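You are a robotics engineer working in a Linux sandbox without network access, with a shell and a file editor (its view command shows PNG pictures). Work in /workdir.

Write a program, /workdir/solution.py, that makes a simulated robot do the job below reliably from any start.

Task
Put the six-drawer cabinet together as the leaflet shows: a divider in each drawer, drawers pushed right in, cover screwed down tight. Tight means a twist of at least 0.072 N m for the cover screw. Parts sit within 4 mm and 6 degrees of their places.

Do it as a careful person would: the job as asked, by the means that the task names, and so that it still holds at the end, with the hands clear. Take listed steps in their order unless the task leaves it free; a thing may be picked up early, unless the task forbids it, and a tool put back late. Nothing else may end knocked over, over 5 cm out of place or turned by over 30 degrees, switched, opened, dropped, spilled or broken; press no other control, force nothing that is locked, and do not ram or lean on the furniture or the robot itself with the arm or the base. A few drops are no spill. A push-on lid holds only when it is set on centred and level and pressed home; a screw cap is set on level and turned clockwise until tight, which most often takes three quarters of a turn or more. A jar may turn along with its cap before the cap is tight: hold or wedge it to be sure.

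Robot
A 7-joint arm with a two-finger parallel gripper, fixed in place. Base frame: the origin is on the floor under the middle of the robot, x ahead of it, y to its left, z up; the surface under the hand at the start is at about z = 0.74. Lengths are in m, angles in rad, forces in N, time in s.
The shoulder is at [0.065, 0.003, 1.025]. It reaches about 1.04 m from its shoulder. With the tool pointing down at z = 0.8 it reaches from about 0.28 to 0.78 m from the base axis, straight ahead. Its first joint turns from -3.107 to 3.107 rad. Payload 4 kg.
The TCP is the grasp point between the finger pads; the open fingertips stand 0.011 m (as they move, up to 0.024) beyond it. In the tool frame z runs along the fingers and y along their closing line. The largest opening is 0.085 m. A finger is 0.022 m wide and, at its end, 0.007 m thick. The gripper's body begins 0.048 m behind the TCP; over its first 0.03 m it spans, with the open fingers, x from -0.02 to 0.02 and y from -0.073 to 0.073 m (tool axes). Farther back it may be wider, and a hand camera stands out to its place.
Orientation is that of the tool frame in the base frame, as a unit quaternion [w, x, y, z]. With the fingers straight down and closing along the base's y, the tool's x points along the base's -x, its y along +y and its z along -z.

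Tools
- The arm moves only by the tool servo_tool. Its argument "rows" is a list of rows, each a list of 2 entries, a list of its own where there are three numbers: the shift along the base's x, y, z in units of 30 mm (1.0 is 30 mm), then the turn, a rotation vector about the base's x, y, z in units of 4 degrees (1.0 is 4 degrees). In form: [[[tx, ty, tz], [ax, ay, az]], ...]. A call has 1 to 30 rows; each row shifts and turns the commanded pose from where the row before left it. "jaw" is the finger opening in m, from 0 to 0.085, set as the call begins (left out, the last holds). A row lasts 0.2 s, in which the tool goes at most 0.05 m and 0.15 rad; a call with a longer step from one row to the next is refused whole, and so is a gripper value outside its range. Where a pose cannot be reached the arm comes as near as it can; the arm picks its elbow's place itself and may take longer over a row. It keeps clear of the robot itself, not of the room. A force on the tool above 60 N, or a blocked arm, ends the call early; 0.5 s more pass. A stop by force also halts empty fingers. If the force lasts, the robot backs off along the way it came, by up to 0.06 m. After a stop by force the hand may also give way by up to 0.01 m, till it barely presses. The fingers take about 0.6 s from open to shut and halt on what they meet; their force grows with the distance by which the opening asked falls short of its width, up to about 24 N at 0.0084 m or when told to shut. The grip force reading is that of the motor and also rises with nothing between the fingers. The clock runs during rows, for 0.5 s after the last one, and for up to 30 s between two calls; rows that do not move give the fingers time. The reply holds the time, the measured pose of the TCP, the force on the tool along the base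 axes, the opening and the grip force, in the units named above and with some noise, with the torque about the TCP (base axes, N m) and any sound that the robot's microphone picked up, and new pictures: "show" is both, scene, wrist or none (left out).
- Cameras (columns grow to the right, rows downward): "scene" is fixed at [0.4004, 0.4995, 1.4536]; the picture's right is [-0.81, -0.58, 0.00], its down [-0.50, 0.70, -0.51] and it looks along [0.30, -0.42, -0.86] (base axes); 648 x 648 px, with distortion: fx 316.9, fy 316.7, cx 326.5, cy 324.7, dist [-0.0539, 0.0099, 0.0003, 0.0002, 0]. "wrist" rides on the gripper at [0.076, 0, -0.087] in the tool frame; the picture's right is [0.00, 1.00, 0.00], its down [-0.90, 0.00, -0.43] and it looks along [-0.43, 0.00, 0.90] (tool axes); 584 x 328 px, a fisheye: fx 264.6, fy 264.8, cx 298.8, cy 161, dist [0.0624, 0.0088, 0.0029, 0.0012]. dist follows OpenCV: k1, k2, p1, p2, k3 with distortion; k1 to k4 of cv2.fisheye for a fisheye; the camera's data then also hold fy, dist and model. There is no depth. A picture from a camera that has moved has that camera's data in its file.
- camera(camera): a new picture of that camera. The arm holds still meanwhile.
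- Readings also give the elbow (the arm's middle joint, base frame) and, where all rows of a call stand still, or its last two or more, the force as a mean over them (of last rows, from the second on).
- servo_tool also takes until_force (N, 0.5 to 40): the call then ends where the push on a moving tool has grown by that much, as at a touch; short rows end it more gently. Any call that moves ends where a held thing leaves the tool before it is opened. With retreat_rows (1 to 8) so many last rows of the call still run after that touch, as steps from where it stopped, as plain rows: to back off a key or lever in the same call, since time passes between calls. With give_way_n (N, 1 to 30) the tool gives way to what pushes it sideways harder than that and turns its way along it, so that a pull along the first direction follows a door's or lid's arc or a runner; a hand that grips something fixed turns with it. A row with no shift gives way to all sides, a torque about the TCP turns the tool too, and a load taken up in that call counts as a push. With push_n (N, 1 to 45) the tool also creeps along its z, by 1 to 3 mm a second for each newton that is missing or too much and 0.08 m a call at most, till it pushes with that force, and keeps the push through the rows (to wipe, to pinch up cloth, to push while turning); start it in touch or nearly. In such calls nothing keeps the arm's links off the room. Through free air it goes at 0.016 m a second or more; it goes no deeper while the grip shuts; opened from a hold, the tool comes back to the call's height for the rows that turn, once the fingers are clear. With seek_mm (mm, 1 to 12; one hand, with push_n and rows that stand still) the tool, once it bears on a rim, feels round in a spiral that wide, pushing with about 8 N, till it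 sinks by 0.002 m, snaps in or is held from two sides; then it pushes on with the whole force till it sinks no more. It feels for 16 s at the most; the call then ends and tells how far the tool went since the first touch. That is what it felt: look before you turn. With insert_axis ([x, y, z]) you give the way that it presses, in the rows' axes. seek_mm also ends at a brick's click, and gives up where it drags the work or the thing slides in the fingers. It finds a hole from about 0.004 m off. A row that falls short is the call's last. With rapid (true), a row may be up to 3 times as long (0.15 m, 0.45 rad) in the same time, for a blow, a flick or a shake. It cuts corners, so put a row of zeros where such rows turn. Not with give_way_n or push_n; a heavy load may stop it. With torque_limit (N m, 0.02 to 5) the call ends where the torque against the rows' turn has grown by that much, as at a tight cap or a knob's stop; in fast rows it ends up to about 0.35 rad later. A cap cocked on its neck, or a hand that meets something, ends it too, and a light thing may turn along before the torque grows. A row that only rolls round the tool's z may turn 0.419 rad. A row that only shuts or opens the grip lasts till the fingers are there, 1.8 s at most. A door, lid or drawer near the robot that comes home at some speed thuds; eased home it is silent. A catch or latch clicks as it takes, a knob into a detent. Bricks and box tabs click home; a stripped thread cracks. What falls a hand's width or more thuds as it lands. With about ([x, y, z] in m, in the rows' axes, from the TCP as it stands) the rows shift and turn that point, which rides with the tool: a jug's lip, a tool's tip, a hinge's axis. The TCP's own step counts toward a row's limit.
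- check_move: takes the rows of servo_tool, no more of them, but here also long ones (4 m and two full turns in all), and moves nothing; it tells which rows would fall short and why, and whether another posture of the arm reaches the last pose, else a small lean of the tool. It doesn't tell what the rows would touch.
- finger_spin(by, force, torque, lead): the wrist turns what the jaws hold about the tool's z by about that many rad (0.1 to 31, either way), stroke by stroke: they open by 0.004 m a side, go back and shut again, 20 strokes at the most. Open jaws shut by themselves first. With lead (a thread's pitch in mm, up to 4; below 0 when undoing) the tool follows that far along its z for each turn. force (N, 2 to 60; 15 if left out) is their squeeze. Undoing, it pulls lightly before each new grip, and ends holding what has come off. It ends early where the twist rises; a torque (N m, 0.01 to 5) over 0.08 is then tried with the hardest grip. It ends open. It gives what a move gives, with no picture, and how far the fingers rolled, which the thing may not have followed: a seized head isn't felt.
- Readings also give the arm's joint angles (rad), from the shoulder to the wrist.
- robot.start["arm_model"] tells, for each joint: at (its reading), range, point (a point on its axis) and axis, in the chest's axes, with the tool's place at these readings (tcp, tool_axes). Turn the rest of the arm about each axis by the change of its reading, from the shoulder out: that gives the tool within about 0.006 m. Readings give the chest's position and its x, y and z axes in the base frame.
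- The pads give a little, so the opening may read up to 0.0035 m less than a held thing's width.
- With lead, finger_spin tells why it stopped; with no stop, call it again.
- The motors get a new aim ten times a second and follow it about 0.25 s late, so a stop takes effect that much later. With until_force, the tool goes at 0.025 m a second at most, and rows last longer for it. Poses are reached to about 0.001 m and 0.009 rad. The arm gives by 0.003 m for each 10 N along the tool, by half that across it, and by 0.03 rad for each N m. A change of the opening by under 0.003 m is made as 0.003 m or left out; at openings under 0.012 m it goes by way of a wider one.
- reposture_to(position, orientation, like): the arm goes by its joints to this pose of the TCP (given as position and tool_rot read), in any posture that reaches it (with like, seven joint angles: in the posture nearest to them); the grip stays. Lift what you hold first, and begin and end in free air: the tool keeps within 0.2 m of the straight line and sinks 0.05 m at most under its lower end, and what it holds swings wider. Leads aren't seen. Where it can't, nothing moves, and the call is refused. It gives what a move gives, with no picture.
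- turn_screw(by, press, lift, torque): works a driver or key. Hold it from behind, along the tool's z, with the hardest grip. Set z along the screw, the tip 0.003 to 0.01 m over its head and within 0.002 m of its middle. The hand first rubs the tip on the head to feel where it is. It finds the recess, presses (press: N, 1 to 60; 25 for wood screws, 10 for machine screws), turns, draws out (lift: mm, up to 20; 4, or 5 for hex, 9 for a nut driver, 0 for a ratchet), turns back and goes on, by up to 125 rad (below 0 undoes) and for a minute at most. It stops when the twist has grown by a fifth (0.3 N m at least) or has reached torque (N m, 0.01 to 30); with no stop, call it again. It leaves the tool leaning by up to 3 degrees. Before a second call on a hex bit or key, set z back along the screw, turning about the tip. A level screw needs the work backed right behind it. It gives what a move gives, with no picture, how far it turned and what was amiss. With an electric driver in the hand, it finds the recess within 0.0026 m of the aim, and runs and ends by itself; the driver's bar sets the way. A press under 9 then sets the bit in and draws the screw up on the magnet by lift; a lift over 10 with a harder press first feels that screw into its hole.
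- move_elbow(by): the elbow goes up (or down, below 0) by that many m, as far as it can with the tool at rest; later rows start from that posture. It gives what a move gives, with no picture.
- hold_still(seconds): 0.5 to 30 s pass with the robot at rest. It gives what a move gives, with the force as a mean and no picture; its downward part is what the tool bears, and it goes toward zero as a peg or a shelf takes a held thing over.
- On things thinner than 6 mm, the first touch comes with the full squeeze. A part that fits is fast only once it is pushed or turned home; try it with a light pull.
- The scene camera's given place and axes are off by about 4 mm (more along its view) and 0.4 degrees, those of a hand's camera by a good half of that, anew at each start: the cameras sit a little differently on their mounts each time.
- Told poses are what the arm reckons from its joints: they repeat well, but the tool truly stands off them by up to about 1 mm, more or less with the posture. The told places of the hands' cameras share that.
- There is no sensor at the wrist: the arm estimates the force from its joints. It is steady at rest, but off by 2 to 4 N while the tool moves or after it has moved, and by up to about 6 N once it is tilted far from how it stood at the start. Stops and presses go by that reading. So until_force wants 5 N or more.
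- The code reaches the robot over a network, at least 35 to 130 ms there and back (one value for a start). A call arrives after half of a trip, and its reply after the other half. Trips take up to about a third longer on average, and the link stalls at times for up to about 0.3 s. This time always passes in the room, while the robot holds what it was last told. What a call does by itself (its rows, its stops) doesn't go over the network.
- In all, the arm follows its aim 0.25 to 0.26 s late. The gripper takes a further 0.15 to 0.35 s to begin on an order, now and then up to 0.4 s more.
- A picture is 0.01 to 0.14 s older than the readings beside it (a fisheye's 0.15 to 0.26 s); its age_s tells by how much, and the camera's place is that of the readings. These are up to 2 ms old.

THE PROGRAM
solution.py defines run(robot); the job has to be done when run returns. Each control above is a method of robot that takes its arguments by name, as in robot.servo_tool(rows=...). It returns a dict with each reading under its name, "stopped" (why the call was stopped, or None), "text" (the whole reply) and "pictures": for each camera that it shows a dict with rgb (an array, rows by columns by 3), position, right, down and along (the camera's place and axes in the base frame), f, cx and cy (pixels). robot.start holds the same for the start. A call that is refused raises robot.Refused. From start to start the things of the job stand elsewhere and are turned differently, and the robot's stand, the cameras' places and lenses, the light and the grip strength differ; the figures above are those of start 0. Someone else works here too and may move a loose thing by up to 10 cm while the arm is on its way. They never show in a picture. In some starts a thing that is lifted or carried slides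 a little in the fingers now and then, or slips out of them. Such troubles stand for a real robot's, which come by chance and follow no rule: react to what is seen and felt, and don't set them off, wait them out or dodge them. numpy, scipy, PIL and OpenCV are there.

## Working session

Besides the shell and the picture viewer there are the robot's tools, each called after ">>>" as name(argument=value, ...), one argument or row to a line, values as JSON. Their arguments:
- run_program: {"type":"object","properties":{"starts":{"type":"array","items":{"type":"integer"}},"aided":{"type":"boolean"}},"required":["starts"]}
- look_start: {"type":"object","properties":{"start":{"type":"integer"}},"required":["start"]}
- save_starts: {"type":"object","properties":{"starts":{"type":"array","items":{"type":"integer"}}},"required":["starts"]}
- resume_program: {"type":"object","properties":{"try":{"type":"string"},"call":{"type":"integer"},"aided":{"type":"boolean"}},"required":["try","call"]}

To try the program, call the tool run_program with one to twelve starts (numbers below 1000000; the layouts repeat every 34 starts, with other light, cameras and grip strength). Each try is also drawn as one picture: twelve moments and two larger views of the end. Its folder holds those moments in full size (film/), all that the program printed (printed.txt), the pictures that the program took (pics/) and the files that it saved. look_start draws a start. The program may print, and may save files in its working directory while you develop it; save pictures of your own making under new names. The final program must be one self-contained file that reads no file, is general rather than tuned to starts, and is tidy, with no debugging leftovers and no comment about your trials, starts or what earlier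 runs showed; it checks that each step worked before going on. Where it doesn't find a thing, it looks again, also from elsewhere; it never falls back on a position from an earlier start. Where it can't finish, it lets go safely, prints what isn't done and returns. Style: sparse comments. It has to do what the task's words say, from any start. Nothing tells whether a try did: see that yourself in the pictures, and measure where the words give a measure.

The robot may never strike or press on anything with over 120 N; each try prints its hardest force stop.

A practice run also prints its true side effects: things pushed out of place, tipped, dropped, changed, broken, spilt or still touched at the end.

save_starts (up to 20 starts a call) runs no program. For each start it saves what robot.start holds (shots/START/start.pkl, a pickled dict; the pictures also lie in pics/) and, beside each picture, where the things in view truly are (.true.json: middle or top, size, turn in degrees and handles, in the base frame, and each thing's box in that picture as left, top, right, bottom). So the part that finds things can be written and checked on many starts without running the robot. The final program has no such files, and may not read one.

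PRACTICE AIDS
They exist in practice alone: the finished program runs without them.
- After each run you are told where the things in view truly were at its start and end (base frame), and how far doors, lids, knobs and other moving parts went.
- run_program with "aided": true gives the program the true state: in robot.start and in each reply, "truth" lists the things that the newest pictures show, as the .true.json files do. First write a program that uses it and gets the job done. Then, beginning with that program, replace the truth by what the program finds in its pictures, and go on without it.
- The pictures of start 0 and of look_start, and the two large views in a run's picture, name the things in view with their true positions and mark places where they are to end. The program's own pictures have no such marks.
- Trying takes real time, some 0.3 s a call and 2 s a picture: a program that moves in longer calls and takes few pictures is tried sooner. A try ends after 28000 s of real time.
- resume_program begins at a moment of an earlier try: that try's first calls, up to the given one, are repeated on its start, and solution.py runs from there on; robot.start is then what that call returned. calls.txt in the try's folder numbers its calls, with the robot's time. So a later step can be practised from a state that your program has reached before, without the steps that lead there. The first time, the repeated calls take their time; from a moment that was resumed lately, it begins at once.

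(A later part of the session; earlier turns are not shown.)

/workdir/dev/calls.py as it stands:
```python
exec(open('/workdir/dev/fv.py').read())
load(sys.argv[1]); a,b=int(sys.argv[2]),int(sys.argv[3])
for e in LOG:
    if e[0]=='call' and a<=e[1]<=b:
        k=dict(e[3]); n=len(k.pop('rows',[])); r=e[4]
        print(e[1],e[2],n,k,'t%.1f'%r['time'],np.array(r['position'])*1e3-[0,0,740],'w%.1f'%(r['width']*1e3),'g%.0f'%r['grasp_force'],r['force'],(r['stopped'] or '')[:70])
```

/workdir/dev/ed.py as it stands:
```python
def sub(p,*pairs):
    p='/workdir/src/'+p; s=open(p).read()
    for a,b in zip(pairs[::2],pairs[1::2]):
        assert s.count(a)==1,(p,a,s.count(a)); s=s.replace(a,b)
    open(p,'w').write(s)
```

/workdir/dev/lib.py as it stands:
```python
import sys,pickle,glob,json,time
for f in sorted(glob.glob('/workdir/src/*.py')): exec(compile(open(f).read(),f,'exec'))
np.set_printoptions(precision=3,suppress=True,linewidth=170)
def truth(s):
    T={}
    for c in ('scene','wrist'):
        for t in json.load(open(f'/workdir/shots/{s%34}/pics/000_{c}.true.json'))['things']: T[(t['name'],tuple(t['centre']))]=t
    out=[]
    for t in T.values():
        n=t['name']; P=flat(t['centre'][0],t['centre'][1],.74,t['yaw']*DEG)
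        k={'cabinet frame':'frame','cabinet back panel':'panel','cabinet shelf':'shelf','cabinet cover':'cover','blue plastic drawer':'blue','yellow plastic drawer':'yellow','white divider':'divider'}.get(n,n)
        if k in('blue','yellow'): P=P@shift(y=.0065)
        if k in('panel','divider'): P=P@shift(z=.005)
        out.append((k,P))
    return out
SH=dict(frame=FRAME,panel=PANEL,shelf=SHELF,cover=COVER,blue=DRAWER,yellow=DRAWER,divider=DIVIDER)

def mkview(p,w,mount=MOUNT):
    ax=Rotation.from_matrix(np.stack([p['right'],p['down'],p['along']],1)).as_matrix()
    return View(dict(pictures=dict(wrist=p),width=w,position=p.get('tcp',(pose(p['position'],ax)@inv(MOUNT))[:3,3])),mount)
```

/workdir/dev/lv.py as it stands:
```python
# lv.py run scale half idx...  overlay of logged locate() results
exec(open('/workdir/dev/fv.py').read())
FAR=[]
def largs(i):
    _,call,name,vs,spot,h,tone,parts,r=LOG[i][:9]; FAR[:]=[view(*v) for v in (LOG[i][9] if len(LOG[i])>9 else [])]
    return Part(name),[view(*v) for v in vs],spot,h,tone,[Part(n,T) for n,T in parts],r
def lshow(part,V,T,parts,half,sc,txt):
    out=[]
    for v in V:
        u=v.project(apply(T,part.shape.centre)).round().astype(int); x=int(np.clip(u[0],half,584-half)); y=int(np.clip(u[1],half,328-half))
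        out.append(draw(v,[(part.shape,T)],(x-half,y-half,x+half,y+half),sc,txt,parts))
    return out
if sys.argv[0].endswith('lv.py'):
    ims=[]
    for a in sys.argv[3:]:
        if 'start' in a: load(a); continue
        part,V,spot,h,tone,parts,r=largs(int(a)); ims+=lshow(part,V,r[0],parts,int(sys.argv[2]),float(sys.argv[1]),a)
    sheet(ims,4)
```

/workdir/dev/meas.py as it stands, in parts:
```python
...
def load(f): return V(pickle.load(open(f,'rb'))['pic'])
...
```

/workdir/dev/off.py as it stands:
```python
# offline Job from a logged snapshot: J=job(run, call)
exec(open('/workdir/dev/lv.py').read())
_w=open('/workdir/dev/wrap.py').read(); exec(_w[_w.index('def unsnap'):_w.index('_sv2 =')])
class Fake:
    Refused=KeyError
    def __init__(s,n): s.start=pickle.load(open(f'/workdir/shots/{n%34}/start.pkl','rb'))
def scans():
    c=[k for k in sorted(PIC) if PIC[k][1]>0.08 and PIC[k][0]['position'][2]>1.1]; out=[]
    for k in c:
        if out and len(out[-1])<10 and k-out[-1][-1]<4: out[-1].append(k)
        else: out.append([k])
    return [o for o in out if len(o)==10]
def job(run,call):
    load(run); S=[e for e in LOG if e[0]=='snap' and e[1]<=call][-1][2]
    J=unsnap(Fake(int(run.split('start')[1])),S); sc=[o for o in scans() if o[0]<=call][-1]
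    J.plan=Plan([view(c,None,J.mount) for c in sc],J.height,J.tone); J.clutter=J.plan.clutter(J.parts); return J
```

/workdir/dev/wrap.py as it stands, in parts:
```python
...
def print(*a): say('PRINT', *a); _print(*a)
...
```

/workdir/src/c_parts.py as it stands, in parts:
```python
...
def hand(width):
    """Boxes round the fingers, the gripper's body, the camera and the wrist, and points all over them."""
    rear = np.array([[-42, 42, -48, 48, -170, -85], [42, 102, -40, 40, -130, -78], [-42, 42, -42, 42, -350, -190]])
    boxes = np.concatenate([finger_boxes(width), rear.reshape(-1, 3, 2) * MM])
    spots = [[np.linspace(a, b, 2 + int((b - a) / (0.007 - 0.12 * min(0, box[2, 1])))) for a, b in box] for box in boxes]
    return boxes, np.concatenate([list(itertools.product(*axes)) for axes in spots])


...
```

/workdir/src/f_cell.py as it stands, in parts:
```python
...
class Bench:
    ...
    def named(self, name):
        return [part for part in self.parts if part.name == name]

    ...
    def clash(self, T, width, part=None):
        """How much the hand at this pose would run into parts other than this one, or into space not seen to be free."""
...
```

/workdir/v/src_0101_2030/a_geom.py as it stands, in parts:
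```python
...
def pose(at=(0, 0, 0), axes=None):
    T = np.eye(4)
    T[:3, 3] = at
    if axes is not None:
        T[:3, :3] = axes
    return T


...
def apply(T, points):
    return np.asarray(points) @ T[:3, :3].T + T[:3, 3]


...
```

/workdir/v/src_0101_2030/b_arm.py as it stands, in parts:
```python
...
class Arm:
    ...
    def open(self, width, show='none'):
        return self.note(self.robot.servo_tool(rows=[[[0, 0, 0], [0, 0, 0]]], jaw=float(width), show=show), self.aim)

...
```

View /workdir/v/a.png

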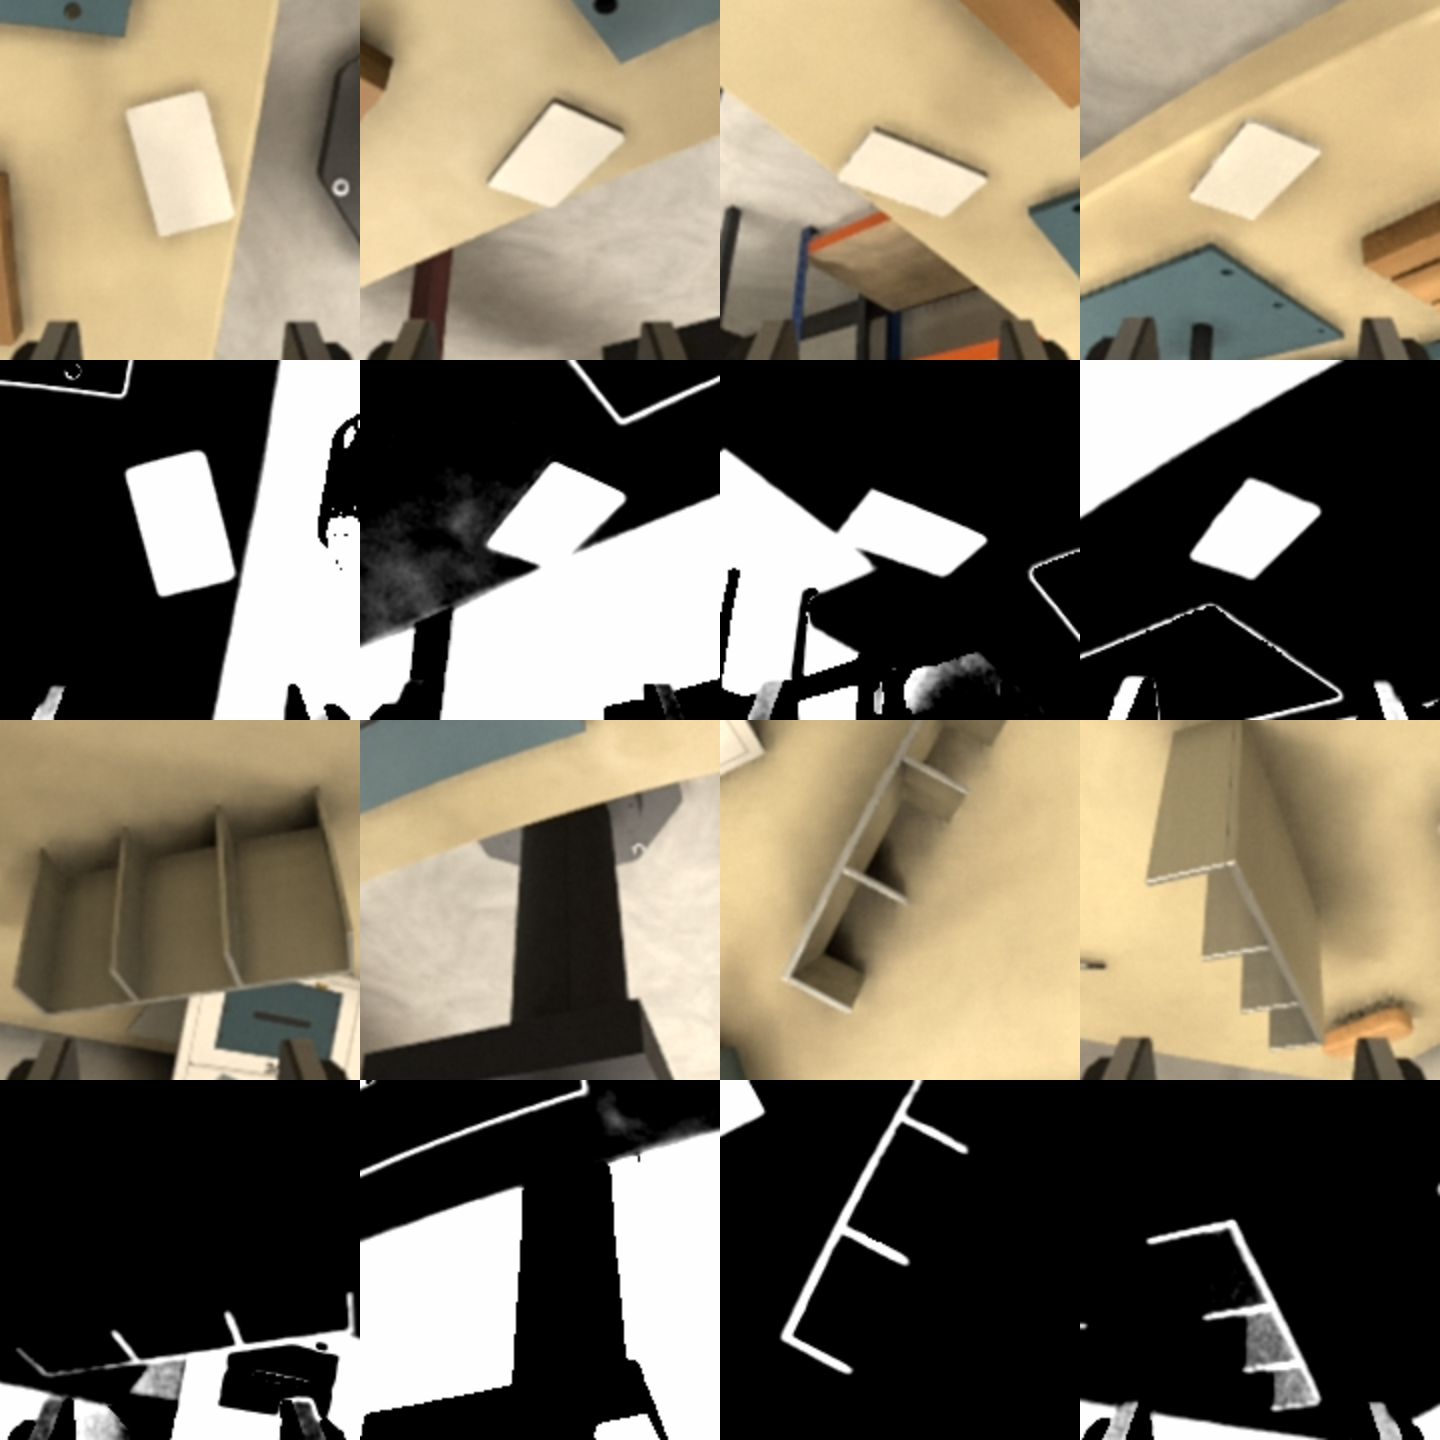

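```bash
cd /workdir; awk '$1>=545 && $1<=900' runs/046_start118/log.txt | grep -v "facing\|settle\|   fit\|specks\|found \|screw_in\|recover" | cut -c1-110 | awk '!($3=="lying" && $(NF-1)<0.5)' | head -70
```

```text
 545  1626    lying [0.7446, 0.1867] -141 0.57 0.76
 545  1626 fetch screw 
 545  1626 transfer screw 0 w9 c0.61 (180, 1) 
 545  1626 take screw w9 c0.61 (180, 1)
 547  1654    lying [0.7426, 0.1879] -151 0.71 0.89
 561  1668   touch row 3: z30.6
 561  1668   MISHAP in take the fingers meet something at the screw
 574  1698 find_screw
 592  1772    lying [0.7435, 0.1879] -146 0.61 0.74
 592  1772 fetch screw 
 592  1772 transfer screw 0 w13 c0.45 (330, 1) 
 592  1772 take screw w13 c0.45 (330, 1)
 593  1796    lying [0.7433, 0.1884] -150 0.65 0.83
 600  1806 set_down 
 605  1824 release 
 607  1827    lying [0.7191, 0.0124] -111 0.68 0.85
 607  1827 take screw w8 c0.72 None
 609  1838    lying [0.7188, 0.0125] -111 0.58 0.81
 611  1842   touch row 7: z27.6
 612  1843   MISHAP in take the arm was stopped: stopped in row 7: the force on the tool changed by as much as
 625  1873 find_screw
 642  1941    lying [0.7181, 0.0113] -114 0.52 0.87
 642  1941 take screw w8 c0.72 None
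 644  1952    lying [0.7193, 0.0118] -108 0.6 0.81
 658  1966   touch row 5: z26.3
 658  1966   MISHAP in take the fingers meet something at the screw
 670  1994 find_screw
 688  2066    lying [0.6265, -0.3182] -167 0.5 0.77
 691  2084    lying [0.7183, 0.0111] -115 0.54 0.86
 691  2084 take screw w8 c0.72 None
 693  2095    lying [0.7194, 0.0114] -108 0.53 0.83
 707  2109   touch row 5: z26.5
 707  2109   MISHAP in take the fingers meet something at the screw
 719  2137 find_screw
 736  2206    lying [0.719, 0.0133] -114 0.58 0.86
 736  2206 take screw w8 c0.72 None
 738  2217    lying [0.7186, 0.0121] -110 0.57 0.81
 752  2230   touch row 5: z25.5
 752  2230   MISHAP in take the fingers meet something at the screw
 764  2259 find_screw
 781  2330    lying [0.719, 0.0113] -113 0.66 0.84
 781  2330 fetch screw 
 781  2330 transfer screw 0 w16 c0.32 (240, 1) 
 781  2330 take screw w16 c0.32 (240, 1)
 783  2369    lying [0.7184, 0.0104] -110 0.77 0.91
 798  2384   touch row 4: z23.5
 800  2386 set_down 
 803  2393 release 
 805  2396    lying [0.7021, 0.1074] -34 0.65 0.9
 805  2396 fetch screw 
 805  2396 transfer screw 0 w13 c0.21 (150, 0) 
 805  2396 take screw w13 c0.21 (150, 0)
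 807  2437    lying [0.7007, 0.1091] -26 0.6 0.77
 816  2448 set_down 
 819  2457 release 
 821  2460    lying [0.7219, 0.0916] -120 0.63 0.84
 821  2460 take screw w8 c0.72 None
 823  2471    lying [0.7218, 0.092] -120 0.59 0.81
 825  2475   touch row 7: z28.0
 826  2476   MISHAP in take the arm was stopped: stopped in row 7: the force on the tool changed by as much as
 838  2504 find_screw
 855  2572    lying [0.7212, 0.0918] -126 0.56 0.85
 855  2572 fetch screw 
 855  2572 transfer screw 0 w9 c0.19 (180, 0) 
 855  2572 take screw w9 c0.19 (180, 0)
 856  2608    lying [0.7223, 0.0917] -130 0.56 0.86
 869  2623 set_down 
 872  2631 release 
 874  2634    lying [0.76, -0.1111] -128 0.62 0.84
 874  2634 take screw w8 c0.72 None
```

```bash
cd /workdir; python dev/calls.py 046_start118 608 612 | cut -c1-150;  python dev/calls.py 046_start118 644 658 | cut -c1-150; grep calibrate runs/046_start118/log.txt; python - <<'P'
import pickle
LOG=pickle.load(open('/workdir/runs/046_start118/log.pkl','rb'))
for e in LOG:
    if e[0]=='call' and e[1] in (609,610,611,612,657,658,706,707,824,825): print(e[1],e[4]['joint angles'],e[4]['force'])
P
awk '$1>=644 && $1<=658' runs/046_start118/log.txt | grep "fit\|settle" | cut -c1-100
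```

```text
608 servo_tool 30 {'show': 'none', 'jaw': 0.0235} t1833.8 [688.7 -37.3 218.8] w23.4 g0 [-1.2, 0.2, 0.6] 
609 servo_tool 18 {'show': 'wrist', 'jaw': 0.0235} t1838.0 [692.4 -54.6  45.1] w23.4 g0 [-1.6, 1.8, 1.5] 
610 servo_tool 3 {'show': 'none'} t1839.5 [700.3 -32.6  33.6] w23.4 g0 [-0.9, 1.5, 0.5] 
611 servo_tool 7 {'show': 'wrist', 'until_force': 8} t1841.6 [709.2 -15.8  27.6] w23.4 g0 [-0.9, 0.8, 1.6] stopped in row 7: the force on the tool cha
612 servo_tool 4 {'show': 'none'} t1843.0 [700.5 -34.1  34.1] w23.4 g0 [-1.3, 0.9, -0.2] 
644 servo_tool 4 {'show': 'wrist', 'jaw': 0.0235} t1952.4 [688.8 -53.7  45.2] w23.1 g0 [0.8, 2.0, 0.0] 
645 servo_tool 3 {'show': 'none'} t1953.9 [699.7 -32.9  34.3] w23.1 g0 [-2.3, 3.6, 0.5] 
646 servo_tool 7 {'show': 'wrist', 'until_force': 8} t1955.9 [708.8 -12.4  27.7] w23.1 g0 [-2.7, 2.4, 5.2] 
647 servo_tool 1 {'show': 'none'} t1956.7 [711.2  -8.4  27.5] w23.1 g0 [-1.4, 0.3, 7.7] 
648 servo_tool 1 {'show': 'none'} t1957.4 [711.4  -8.4  27.4] w23.1 g0 [-2.5, -0.1, 9.2] 
649 servo_tool 1 {'show': 'none'} t1958.2 [711.4  -8.5  27.6] w23.1 g0 [-1.6, 0.9, 11.2] 
650 servo_tool 1 {'show': 'none'} t1959.0 [711.4  -8.4  27.1] w23.1 g0 [-2.3, 1.0, 13.3] 
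651 servo_tool 1 {'show': 'none'} t1959.7 [711.1  -8.3  27.3] w23.1 g0 [-3.3, 1.3, 15.8] 
652 servo_tool 1 {'show': 'none'} t1960.5 [711.5  -8.5  27.2] w23.1 g0 [-3.2, 1.5, 17.2] 
653 servo_tool 1 {'show': 'none'} t1961.4 [711.3  -8.4  27.2] w23.1 g0 [-4.9, 1.3, 20.5] 
654 servo_tool 1 {'show': 'none'} t1962.1 [711.4  -8.4  27.2] w23.1 g0 [-3.5, 1.8, 21.7] 
655 servo_tool 1 {'show': 'none'} t1962.9 [711.3  -8.4  27.3] w23.1 g0 [-4.1, 2.5, 25.0] 
656 servo_tool 1 {'show': 'none'} t1963.7 [711.4  -8.4  27.2] w23.1 g0 [-4.8, 3.1, 27.3] 
657 servo_tool 1 {'show': 'none'} t1964.4 [711.5  -8.5  27.4] w23.1 g0 [-5.3, 3.4, 28.6] 
658 servo_tool 5 {'show': 'none', 'until_force': 8} t1966.1 [713.   -8.4  26.3] w23.1 g0 [0.2, 2.2, 1.0] stopped in row 5: the force on the tool chang
  15    59 calibrate (0.0 0.2 -4.5 | -0.2 0.2 -0.0) 0.7392
609 [-0.826, 1.379, -0.691, 1.121, -0.464, 1.026, 2.065] [-1.6, 1.8, 1.5]
610 [-0.794, 1.398, -0.698, 1.129, -0.471, 0.979, 2.07] [-0.9, 1.5, 0.5]
611 [-0.754, 1.4, -0.695, 1.122, -0.468, 0.949, 2.054] [-0.9, 0.8, 1.6]
612 [-0.794, 1.4, -0.702, 1.122, -0.464, 0.986, 2.07] [-1.3, 0.9, -0.2]
657 [-0.745, 1.396, -0.691, 1.136, -0.489, 0.927, 2.061] [-5.3, 3.4, 28.6]
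658 [-0.737, 1.381, -0.682, 1.147, -0.48, 0.909, 2.047] [0.2, 2.2, 1.0]
706 [-0.71, 1.351, -0.576, 1.178, -0.661, 0.93, 2.162] [-5.4, 7.4, 29.5]
707 [-0.702, 1.333, -0.565, 1.189, -0.653, 0.911, 2.147] [-0.3, 2.2, 0.9]
824 [-0.672, 1.267, -0.552, 1.456, -0.984, 0.714, 2.403] [-2.7, 1.8, -0.7]
825 [-0.623, 1.274, -0.555, 1.436, -0.993, 0.675, 2.386] [-2.0, 1.8, -0.3]
 644  1952    fit 2050 SCREW (0.2 -0.6 -0.0 | 0.0 0.0 1.9) 0.60/53
 644  1952    fit 2051 SCREW (0.2 -1.2 -0.0 | 0.0 0.0 -0.3) 0.52/52
 644  1952    fit 2052 SCREW (0.6 0.9 0.0 | -0.0 0.0 1.4) 0.67/53
 644  1952    fit 2053 SCREW (0.0 -0.2 -0.0 | 0.0 0.0 1.6) 0.63/53
 644  1952    fit 2054 SCREW (0.6 0.9 0.0 | -0.0 0.0 1.4) 0.67/53
 646  1956    fit 2060 SCREW (-0.0 -0.1 -0.0 | -0.0 0.0 0.5) 0.68/55
 657  1964    settle 0.80 -> 1.15 in 10
```

```bash
cd /workdir; grep -h "^.\{11\}found" runs/046_start118/log.txt | grep -o "^ *[0-9]*\|stand [^ ]*" | tr '\n' ' '; python dev/fv.py 046_start118 1.2 2 full c609 c611 c646 c825; python - <<'P'
import cv2,numpy as np,glob
a=cv2.imread('/workdir/v/a.png'); f=sorted(glob.glob('/workdir/runs/046_start118/film/*.png')); print([x.split('/')[-1] for x in f])
b=np.hstack([cv2.resize(cv2.imread(x)[150:550,100:600],(700,560)) for x in f[8:10]]); cv2.imwrite('/workdir/v/a.png',np.vstack([a[:,:1400],b]))
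P
```

```text
  15 stand 0.43(637,-126,85)  107 stand 0.89(636,-127,85)  193 stand 0.84(636,-126,85)  221 stand 0.87(635,-126,85)  242 stand 0.83(635,-126,85)  257 stand 0.81(635,-126,85)  335 stand 0.87(635,-126,85)  350 stand 0.80(636,-126,85)  542 stand 0.85(636,-126,85)  574 stand 0.85(635,-126,85)  589 stand 0.82(635,-126,85)  625 stand 0.84(636,-126,85)  640 stand 0.87(635,-126,85)  670 stand 0.66(643,-122,88)  685 stand 0.72(643,-122,88)  719 stand 0.42(646,-122,89)  734 stand 0.67(651,-121,89)  764 stand 0.85(658,-92,89)  779 stand 0.82(658,-91,89)  838 stand 0.76(657,-93,89)  853 stand 0.85(657,-93,89) ['00_0s.png', '01_78s.png', '02_138s.png', '03_229s.png', '04_375s.png', '05_586s.png', '06_962s.png', '07_1231s.png', '08_1578s.png', '09_1952s.png', '10_2433s.png', '11_3069s.png']Traceback (most recent call last):
  File "/workdir/dev/fv.py", line 34, in <module>
    if a[0]=='c': ims.append(draw(view(int(a[1:])),[],box,sc,a))
                                  ~~~~^^^^^^^^^^^^
  File "/workdir/dev/fv.py", line 9, in view
    p,w,d=PIC[call]; p=dict(p); f=sorted(glob.glob(d+'/pics/*_wrist.png'),key=lambda x:int(x.split('/')[-1].split('_')[0])); calls=sorted(PIC)
          ~~~^^^^^^
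KeyError: 611
```

```bash
cd /workdir; python - <<'P'
import cv2,numpy as np,glob
f=sorted(glob.glob('/workdir/runs/046_start118/film/*.png')); print(cv2.imread(f[9]).shape)
b=np.hstack([cv2.resize(cv2.imread(x)[200:500,180:520],(700,618),interpolation=cv2.INTER_CUBIC) for x in f[9:12:2]]); cv2.imwrite('/workdir/v/a.png',b)
P
cat > dev/q45.py <<'P'
exec(open('/workdir/dev/off.py').read())
J=job('046_start118',645); st=J.named('stand')[0]
for c in (611,657,825,561):
    e=[e for e in LOG if e[0]=='call' and e[1]==c][0][4]; w,x,y,z=e['tool_rot']; T=pose(e['position'],Rotation.from_quat([x,y,z,w]).as_matrix())
    J=job('046_start118',c)
    print(c,'tilt',np.degrees(np.arccos(-T[2,2])).round(1),'x',T[:3,0],'lowest',apply(T,hand(0.0235)[1])[:,2].min()-0.74,'clash',J.clash(T,0.0235))
    for p in J.parts:
        if p.base and p.name!='cover': continue
        q=apply(inv(T)@p.pose,p.shape.skin); d=cKDTree(hand(0.0235)[1]).query(q)[0]; k=d.argmin()
        if d[k]<0.04: print('   ',p.name,'dist',round(d[k]*1e3),'in tool',(q[k]*1e3).round())
        k=np.argmin(np.hypot(q[:,0],q[:,1])+9*(q[:,2]>-0.04)); print('      nearest axis',p.name,(q[k]*1e3).round()) if np.hypot(*q[k,:2])<0.08 else 0
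P
python dev/q45.py
```

```text
(400, 640, 3)
611 tilt 61.8 x [0.173 0.44  0.881] lowest 0.0059708024871312215 clash 0.0
    stand dist 12 in tool [-53. -18. -80.]
      nearest axis stand [-35. -30. -46.]
657 tilt 62.0 x [0.178 0.434 0.883] lowest 0.0058206519836636605 clash 0.0
    stand dist 12 in tool [-52. -18. -81.]
      nearest axis stand [-38. -28. -53.]
825 tilt 62.0 x [0.224 0.412 0.883] lowest 0.006364735528837762 clash 0.0
    frame dist 23 in tool [-23. -96. -71.]
    cover dist 17 in tool [ 24. -90. -80.]
    stand dist 12 in tool [-53.  15. -80.]
      nearest axis stand [-53.  13. -81.]
561 tilt 21.4 x [0.82  0.441 0.365] lowest 0.003770507758024677 clash 1.62
    frame dist 15 in tool [-56. -11. -82.]
      nearest axis frame [-54.  -8. -82.]
    cover dist 13 in tool [-54. -10. -87.]
      nearest axis cover [-52.  -8. -86.]
```

```bash
cd /workdir; cat > dev/q46.py <<'P'
exec(open('/workdir/dev/lib.py').read()); ims=[]
for s in (0,5,11):
    st=pickle.load(open(f'/workdir/shots/{s}/start.pkl','rb')); p=st['pictures']['scene']; w,x,y,z=st['tool_rot']; T=pose(st['position'],Rotation.from_quat([x,y,z,w]).as_matrix())
    C=pose(p['position'],np.stack([p['right'],p['down'],p['along']],1)); K=np.array([[p['f'],0,p['cx']],[0,p['fy'],p['cy']],[0,0,1]])
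    pr=lambda P: cv2.projectPoints(apply(inv(C)@T,P),np.zeros(3),np.zeros(3),K,np.array(p['dist']))[0][:,0]
    u=pr(np.array([[0,0,-0.09]]))[0].astype(int); h=60; sc=4
    im=p['rgb'][u[1]-h:u[1]+h,u[0]-h:u[0]+h,::-1]/255.; im=np.uint8(255*(im/np.percentile(im,98)).clip(0,1)**0.45); im=cv2.resize(im,None,fx=sc,fy=sc,interpolation=cv2.INTER_CUBIC); a=im.copy()
    for b in hand(0.085)[0][6:]:
        c=np.array(list(itertools.product(*b))); q=(pr(c)-u+h+.5)*sc
        for i,j in itertools.combinations(range(8),2):
            if bin(i^j).count('1')==1: cv2.line(im,tuple(q[i].astype(int)),tuple(q[j].astype(int)),(0,255,0),1)
    q=(pr(np.array([[-.052,0,-.082]]))-u+h+.5)*sc; cv2.circle(im,tuple(q[0].astype(int)),4,(0,0,255),-1)
    ims.append(np.vstack([a,im]))
cv2.imwrite('/workdir/v/a.png',np.hstack(ims))
P
python dev/q46.py
```

```text
(no output)
```

View /workdir/v/a.png

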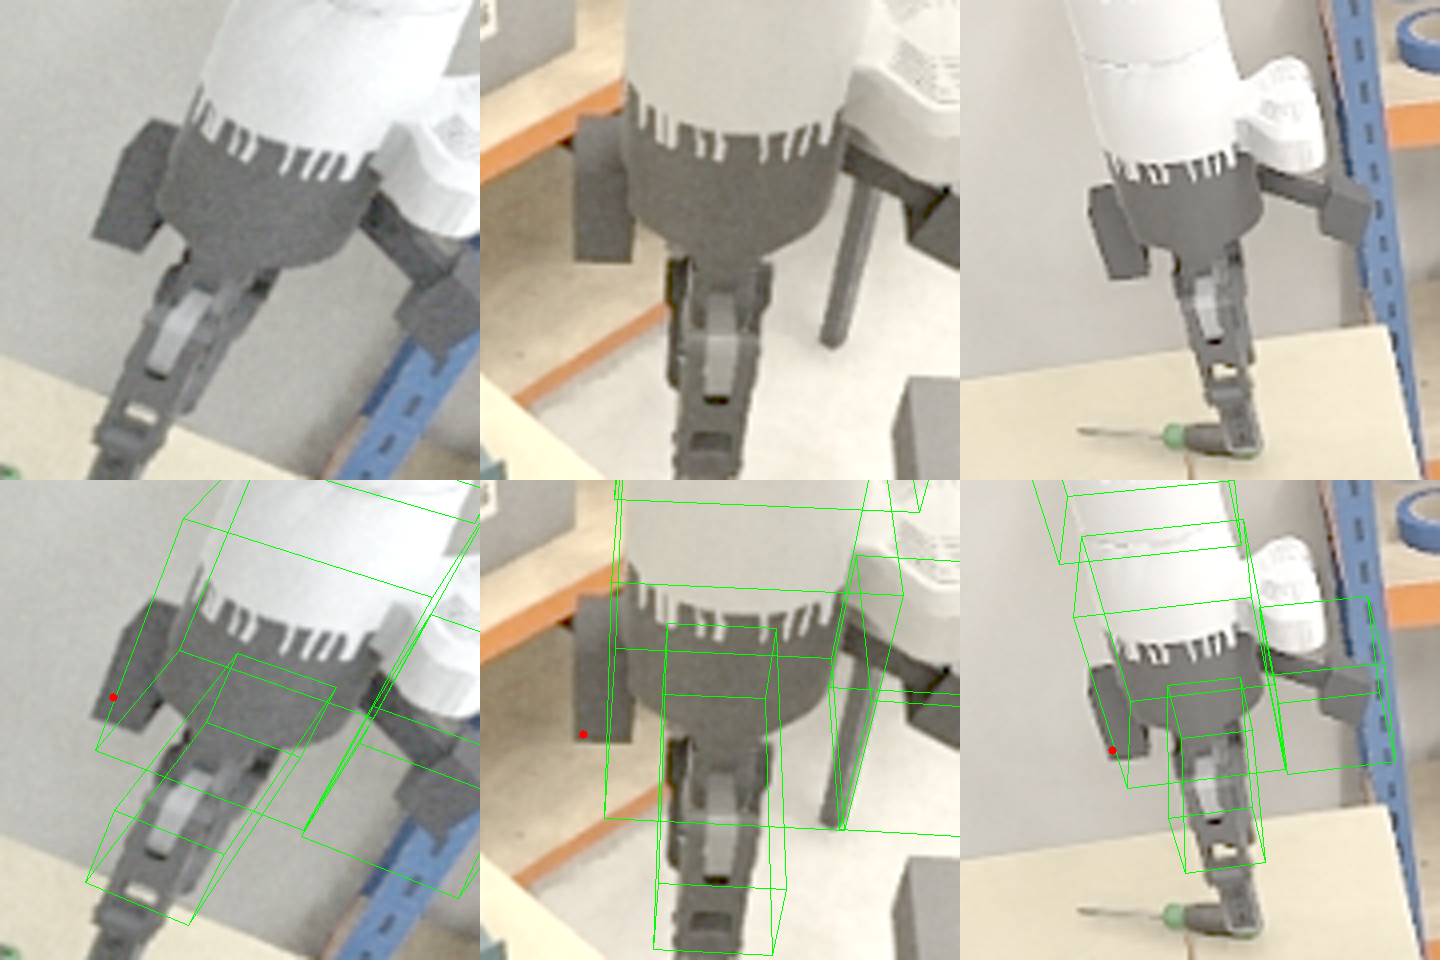

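```bash
cd /workdir; python - <<'P'
exec(open('/workdir/dev/ed.py').read())
sub('c_parts.py', "rear = np.array([[-42, 42, -48, 48, -170, -85], [42, 102, -40, 40, -130, -78], [-42, 42, -42, 42, -350, -190]])",
 "rear = np.array([[-42, 42, -48, 48, -170, -85], [42, 102, -40, 40, -170, -78], [-56, -42, -20, 20, -140, -80],\n                     [-42, 42, -42, 42, -350, -190]])")
P
awk '$1>=15 && $1<=275' runs/046_start121/log.txt | grep -v "facing\|settle\|found \|recover\|fit.*\(FRAME\|STAND\|whole\)" | cut -c1-100 | awk '{ if ($3=="fit") printf " P%s%s%s%s %s", $6,$7,$8,$11,$NF; else if ($3=="end") printf " end%s", $4; else if ($3=="touch") printf " T%s", $NF; else printf "\n%s", $0 }' | cut -c1-700
```

```text
  15    59 calibrate (1.0 1.7 -4.8 | 0.1 0.2 -0.1) 0.7401
  15    59 take back panel w4 c0.00 None P(0.7-0.4-0.00.0 0.82/387 P(-0.10.3-0.00.0 0.73/58 P(0.00.00.0-0.0 0.73/38
  26   105 insert frame   P(0.00.1-0.00.0 0.58/43 end-0.9 P(-0.00.0-0.00.0 0.69/43 end-0.9 Tz159.1 P(-0.00.0-0.00.0 0.61/43 end-0.9 P(-0.0-0.0-0.00.0 0.58/43 end-1.3 P(-0.00.0-0.00.0 0.57/43 end-1.3 Tz159.2 P(-0.0-0.0-0.00.0 0.55/43 end-1.4 P(-0.0-0.0-0.00.0 0.55/43 end-1.5 P(-0.00.0-0.00.0 0.57/43 end-1.5 Tz158.7 P(-0.0-0.0-0.00.0 0.56/43 end-1.5 P(0.00.0-0.00.0 0.52/43 end-1.5 P(0.00.00.0-0.0 0.56/43 end-1.7 Tz158.8 P(0.00.00.0-0.0 0.56/43 end-1.5 P(0.0-0.00.0-0.0 0.55/43 end-1.6 P(0.00.00.0-0.0 0.57/44 end-1.6 Tz158.1 P(0.0-0.00.0-0.0 0.69/36 end-1.7 P(0.0-0.00.0-0.0 0.61/43 end-2.0 P(0.00.00.0-0.0 0.61/43 end-2.0 Tz157.7 P(0.00.00.0-0.0 0.66/43 end-2.0
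  68   162   MISHAP in insert the back panel does not go in
  68   162 put_back
  68   162 slot_in stand  P(0.00.00.0-0.0 0.60/46
  72   172 release stand
  85   200 take back panel w4 c0.00 None P(0.10.60.0-0.0 0.78/345 P(-0.0-0.00.00.0 0.68/60 P(0.00.30.0-0.0 0.60/43
  95   238 insert frame   P(0.0-0.10.0-0.0 0.53/42 end-2.3
  96   243   MISHAP in insert the back panel has slid in the fingers
  96   243 put_back
  96   243 slot_in stand  P(-0.0-0.1-0.00.0 0.63/42 Tz93.0
 102   258   ! servo_tool z78 stopped in row 3: it sank and bears again, or is held from t the tool 
 102   258 release stand
 104   261 take back panel w4 c0.00 None P(-0.8-0.70.0-0.0 0.76/347 P(-0.20.1-0.00.0 0.71/58 P(0.00.20.0-0.0 0.66/43
 114   294 insert frame   P(0.00.10.0-0.0 0.60/46 end-0.9 P(0.00.00.0-0.0 0.59/43 end-1.1 Tz159.4 P(-0.00.0-0.00.0 0.55/44 end-1.5 P(-0.0-0.0-0.00.0 0.53/43 end-1.6 P(-0.00.0-0.00.0 0.52/43 end-1.5 Tz159.0 P(-0.0-0.0-0.00.0 0.52/43 end-1.6 P(-0.0-0.0-0.00.0 0.47/43 end-1.6 P(0.00.0-0.00.0 0.53/43 end-1.6 P(0.0-0.00.0-0.0 0.71/36 end-1.9 P(0.00.00.0-0.0 0.62/43 end-1.7 P(0.00.00.0-0.0 0.61/43 end-1.9 Tz157.8 P(0.0-0.00.0-0.0 0.60/43 end-1.9 P(0.0-0.00.0-0.0 0.59/43 end-2.1
 159   346   MISHAP in insert the back panel has slid in the fingers
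 159   346 put_back
 159   346 slot_in stand  P(-0.00.1-0.00.0 0.53/46 Tz78.1
 166   359 release stand
 168   362 take back panel w4 c0.00 None P(0.0-0.50.0-0.0 0.79/349 P(-0.20.1-0.0-0.0 0.73/58 P(0.0-0.00.0-0.0 0.60/48
 178   395 insert frame   P(0.0-0.00.00.0 0.57/46 end-1.0 P(0.0-0.0-0.0-0.0 0.55/43 end-1.1 Tz157.9 P(0.0-0.00.0-0.0 0.54/43 end-2.1
 193   414   MISHAP in insert the back panel has slid in the fingers
 193   414 put_back
 193   414 slot_in stand  P(-0.00.0-0.00.0 0.62/46 Tz91.2
 198   441   ! servo_tool z75  the tool went since the first touch: [0.0013, -0.0024, -0.0017]
 198   441 release stand
 200   445 take back panel w4 c0.00 None P(-1.0-0.20.0-0.0 0.75/330 P(0.1-0.00.00.0 0.73/58 P(-0.00.0-0.00.0 0.82/39
 210   478 insert frame   P(0.00.1-0.00.0 0.61/43 end-0.6 P(0.00.0-0.00.0 0.65/43 end-0.5 Tz158.9 P(0.00.00.0-0.0 0.64/43 end-1.3 P(0.0-0.00.0-0.0 0.65/43 end-1.3 P(0.00.00.0-0.0 0.67/43 end-1.3 Tz158.5 P(-0.0-0.0-0.00.0 0.67/43 end-1.5 P(-0.0-0.0-0.00.0 0.65/43 end-1.7 P(-0.00.0-0.00.0 0.67/43 end-1.4 Tz157.9 P(-0.00.0-0.00.0 0.63/43 end-1.8 P(-0.0-0.1-0.00.0 0.63/43 end-1.7 P(-0.00.0-0.00.0 0.64/43 end-1.8 Tz157.3 P(-0.0-0.0-0.00.0 0.50/43 end-2.1
 236   516   MISHAP in insert the back panel has slid in the fingers
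 236   516 put_back
 236   516 slot_in stand  P(-0.0-0.0-0.00.0 0.58/38 Tz91.5
 241   531   ! servo_tool z76 stopped in row 3: it sank and bears again, or is held from t the tool 
 241   531 release stand
 243   534 take back panel w4 c0.00 None P(-2.1-0.80.0-0.0 0.73/359 P(-0.90.1-0.0-0.0 0.71/61 P(0.0-0.10.0-0.0 0.92/38
 253   566 insert frame   P(-0.00.1-0.0-0.0 0.83/43 end0.1 P(-0.00.1-0.0-0.0 0.81/43 end0.2 P(0.0-0.0-0.00.0 0.75/43 end-0.0 P(-0.0-0.1-0.00.0 0.62/31
 263   585 release frame P(-0.70.4-0.0-0.0 0.92/71
 265   588   =>  back panel (-0.7 51.9 15.6 | -0.0 -0.0 0.1)
 265   588 take blue drawer w3 c0.00 None P(0.1-0.7-0.2-0.0 0.79/343
 269   598    HELD 813 DRAWER (-0.1 -0.0 0.2 | -0.1 -0.2 -0.1) 0.76/262
 270   600 insert frame  
 271   605    HELD 819 DRAWER (-0.1 -0.1 0.1 | 0.0 0.6 -0.1) 0.74/268
 272   609    HELD 825 DRAWER (-0.0 0.1 0.0 | -0.0 -0.3 0.0) 0.74/211
```

```bash
cd /workdir && ls && wc -l src/*.py
```

```text
build.sh
dev
pics
runs
shots
solution.py
src
start0
v
   203 src/a_geom.py
   156 src/b_arm.py
   226 src/c_parts.py
   436 src/d_sight.py
   128 src/e_map.py
   663 src/f_cell.py
   304 src/g_job.py
  2116 total
```

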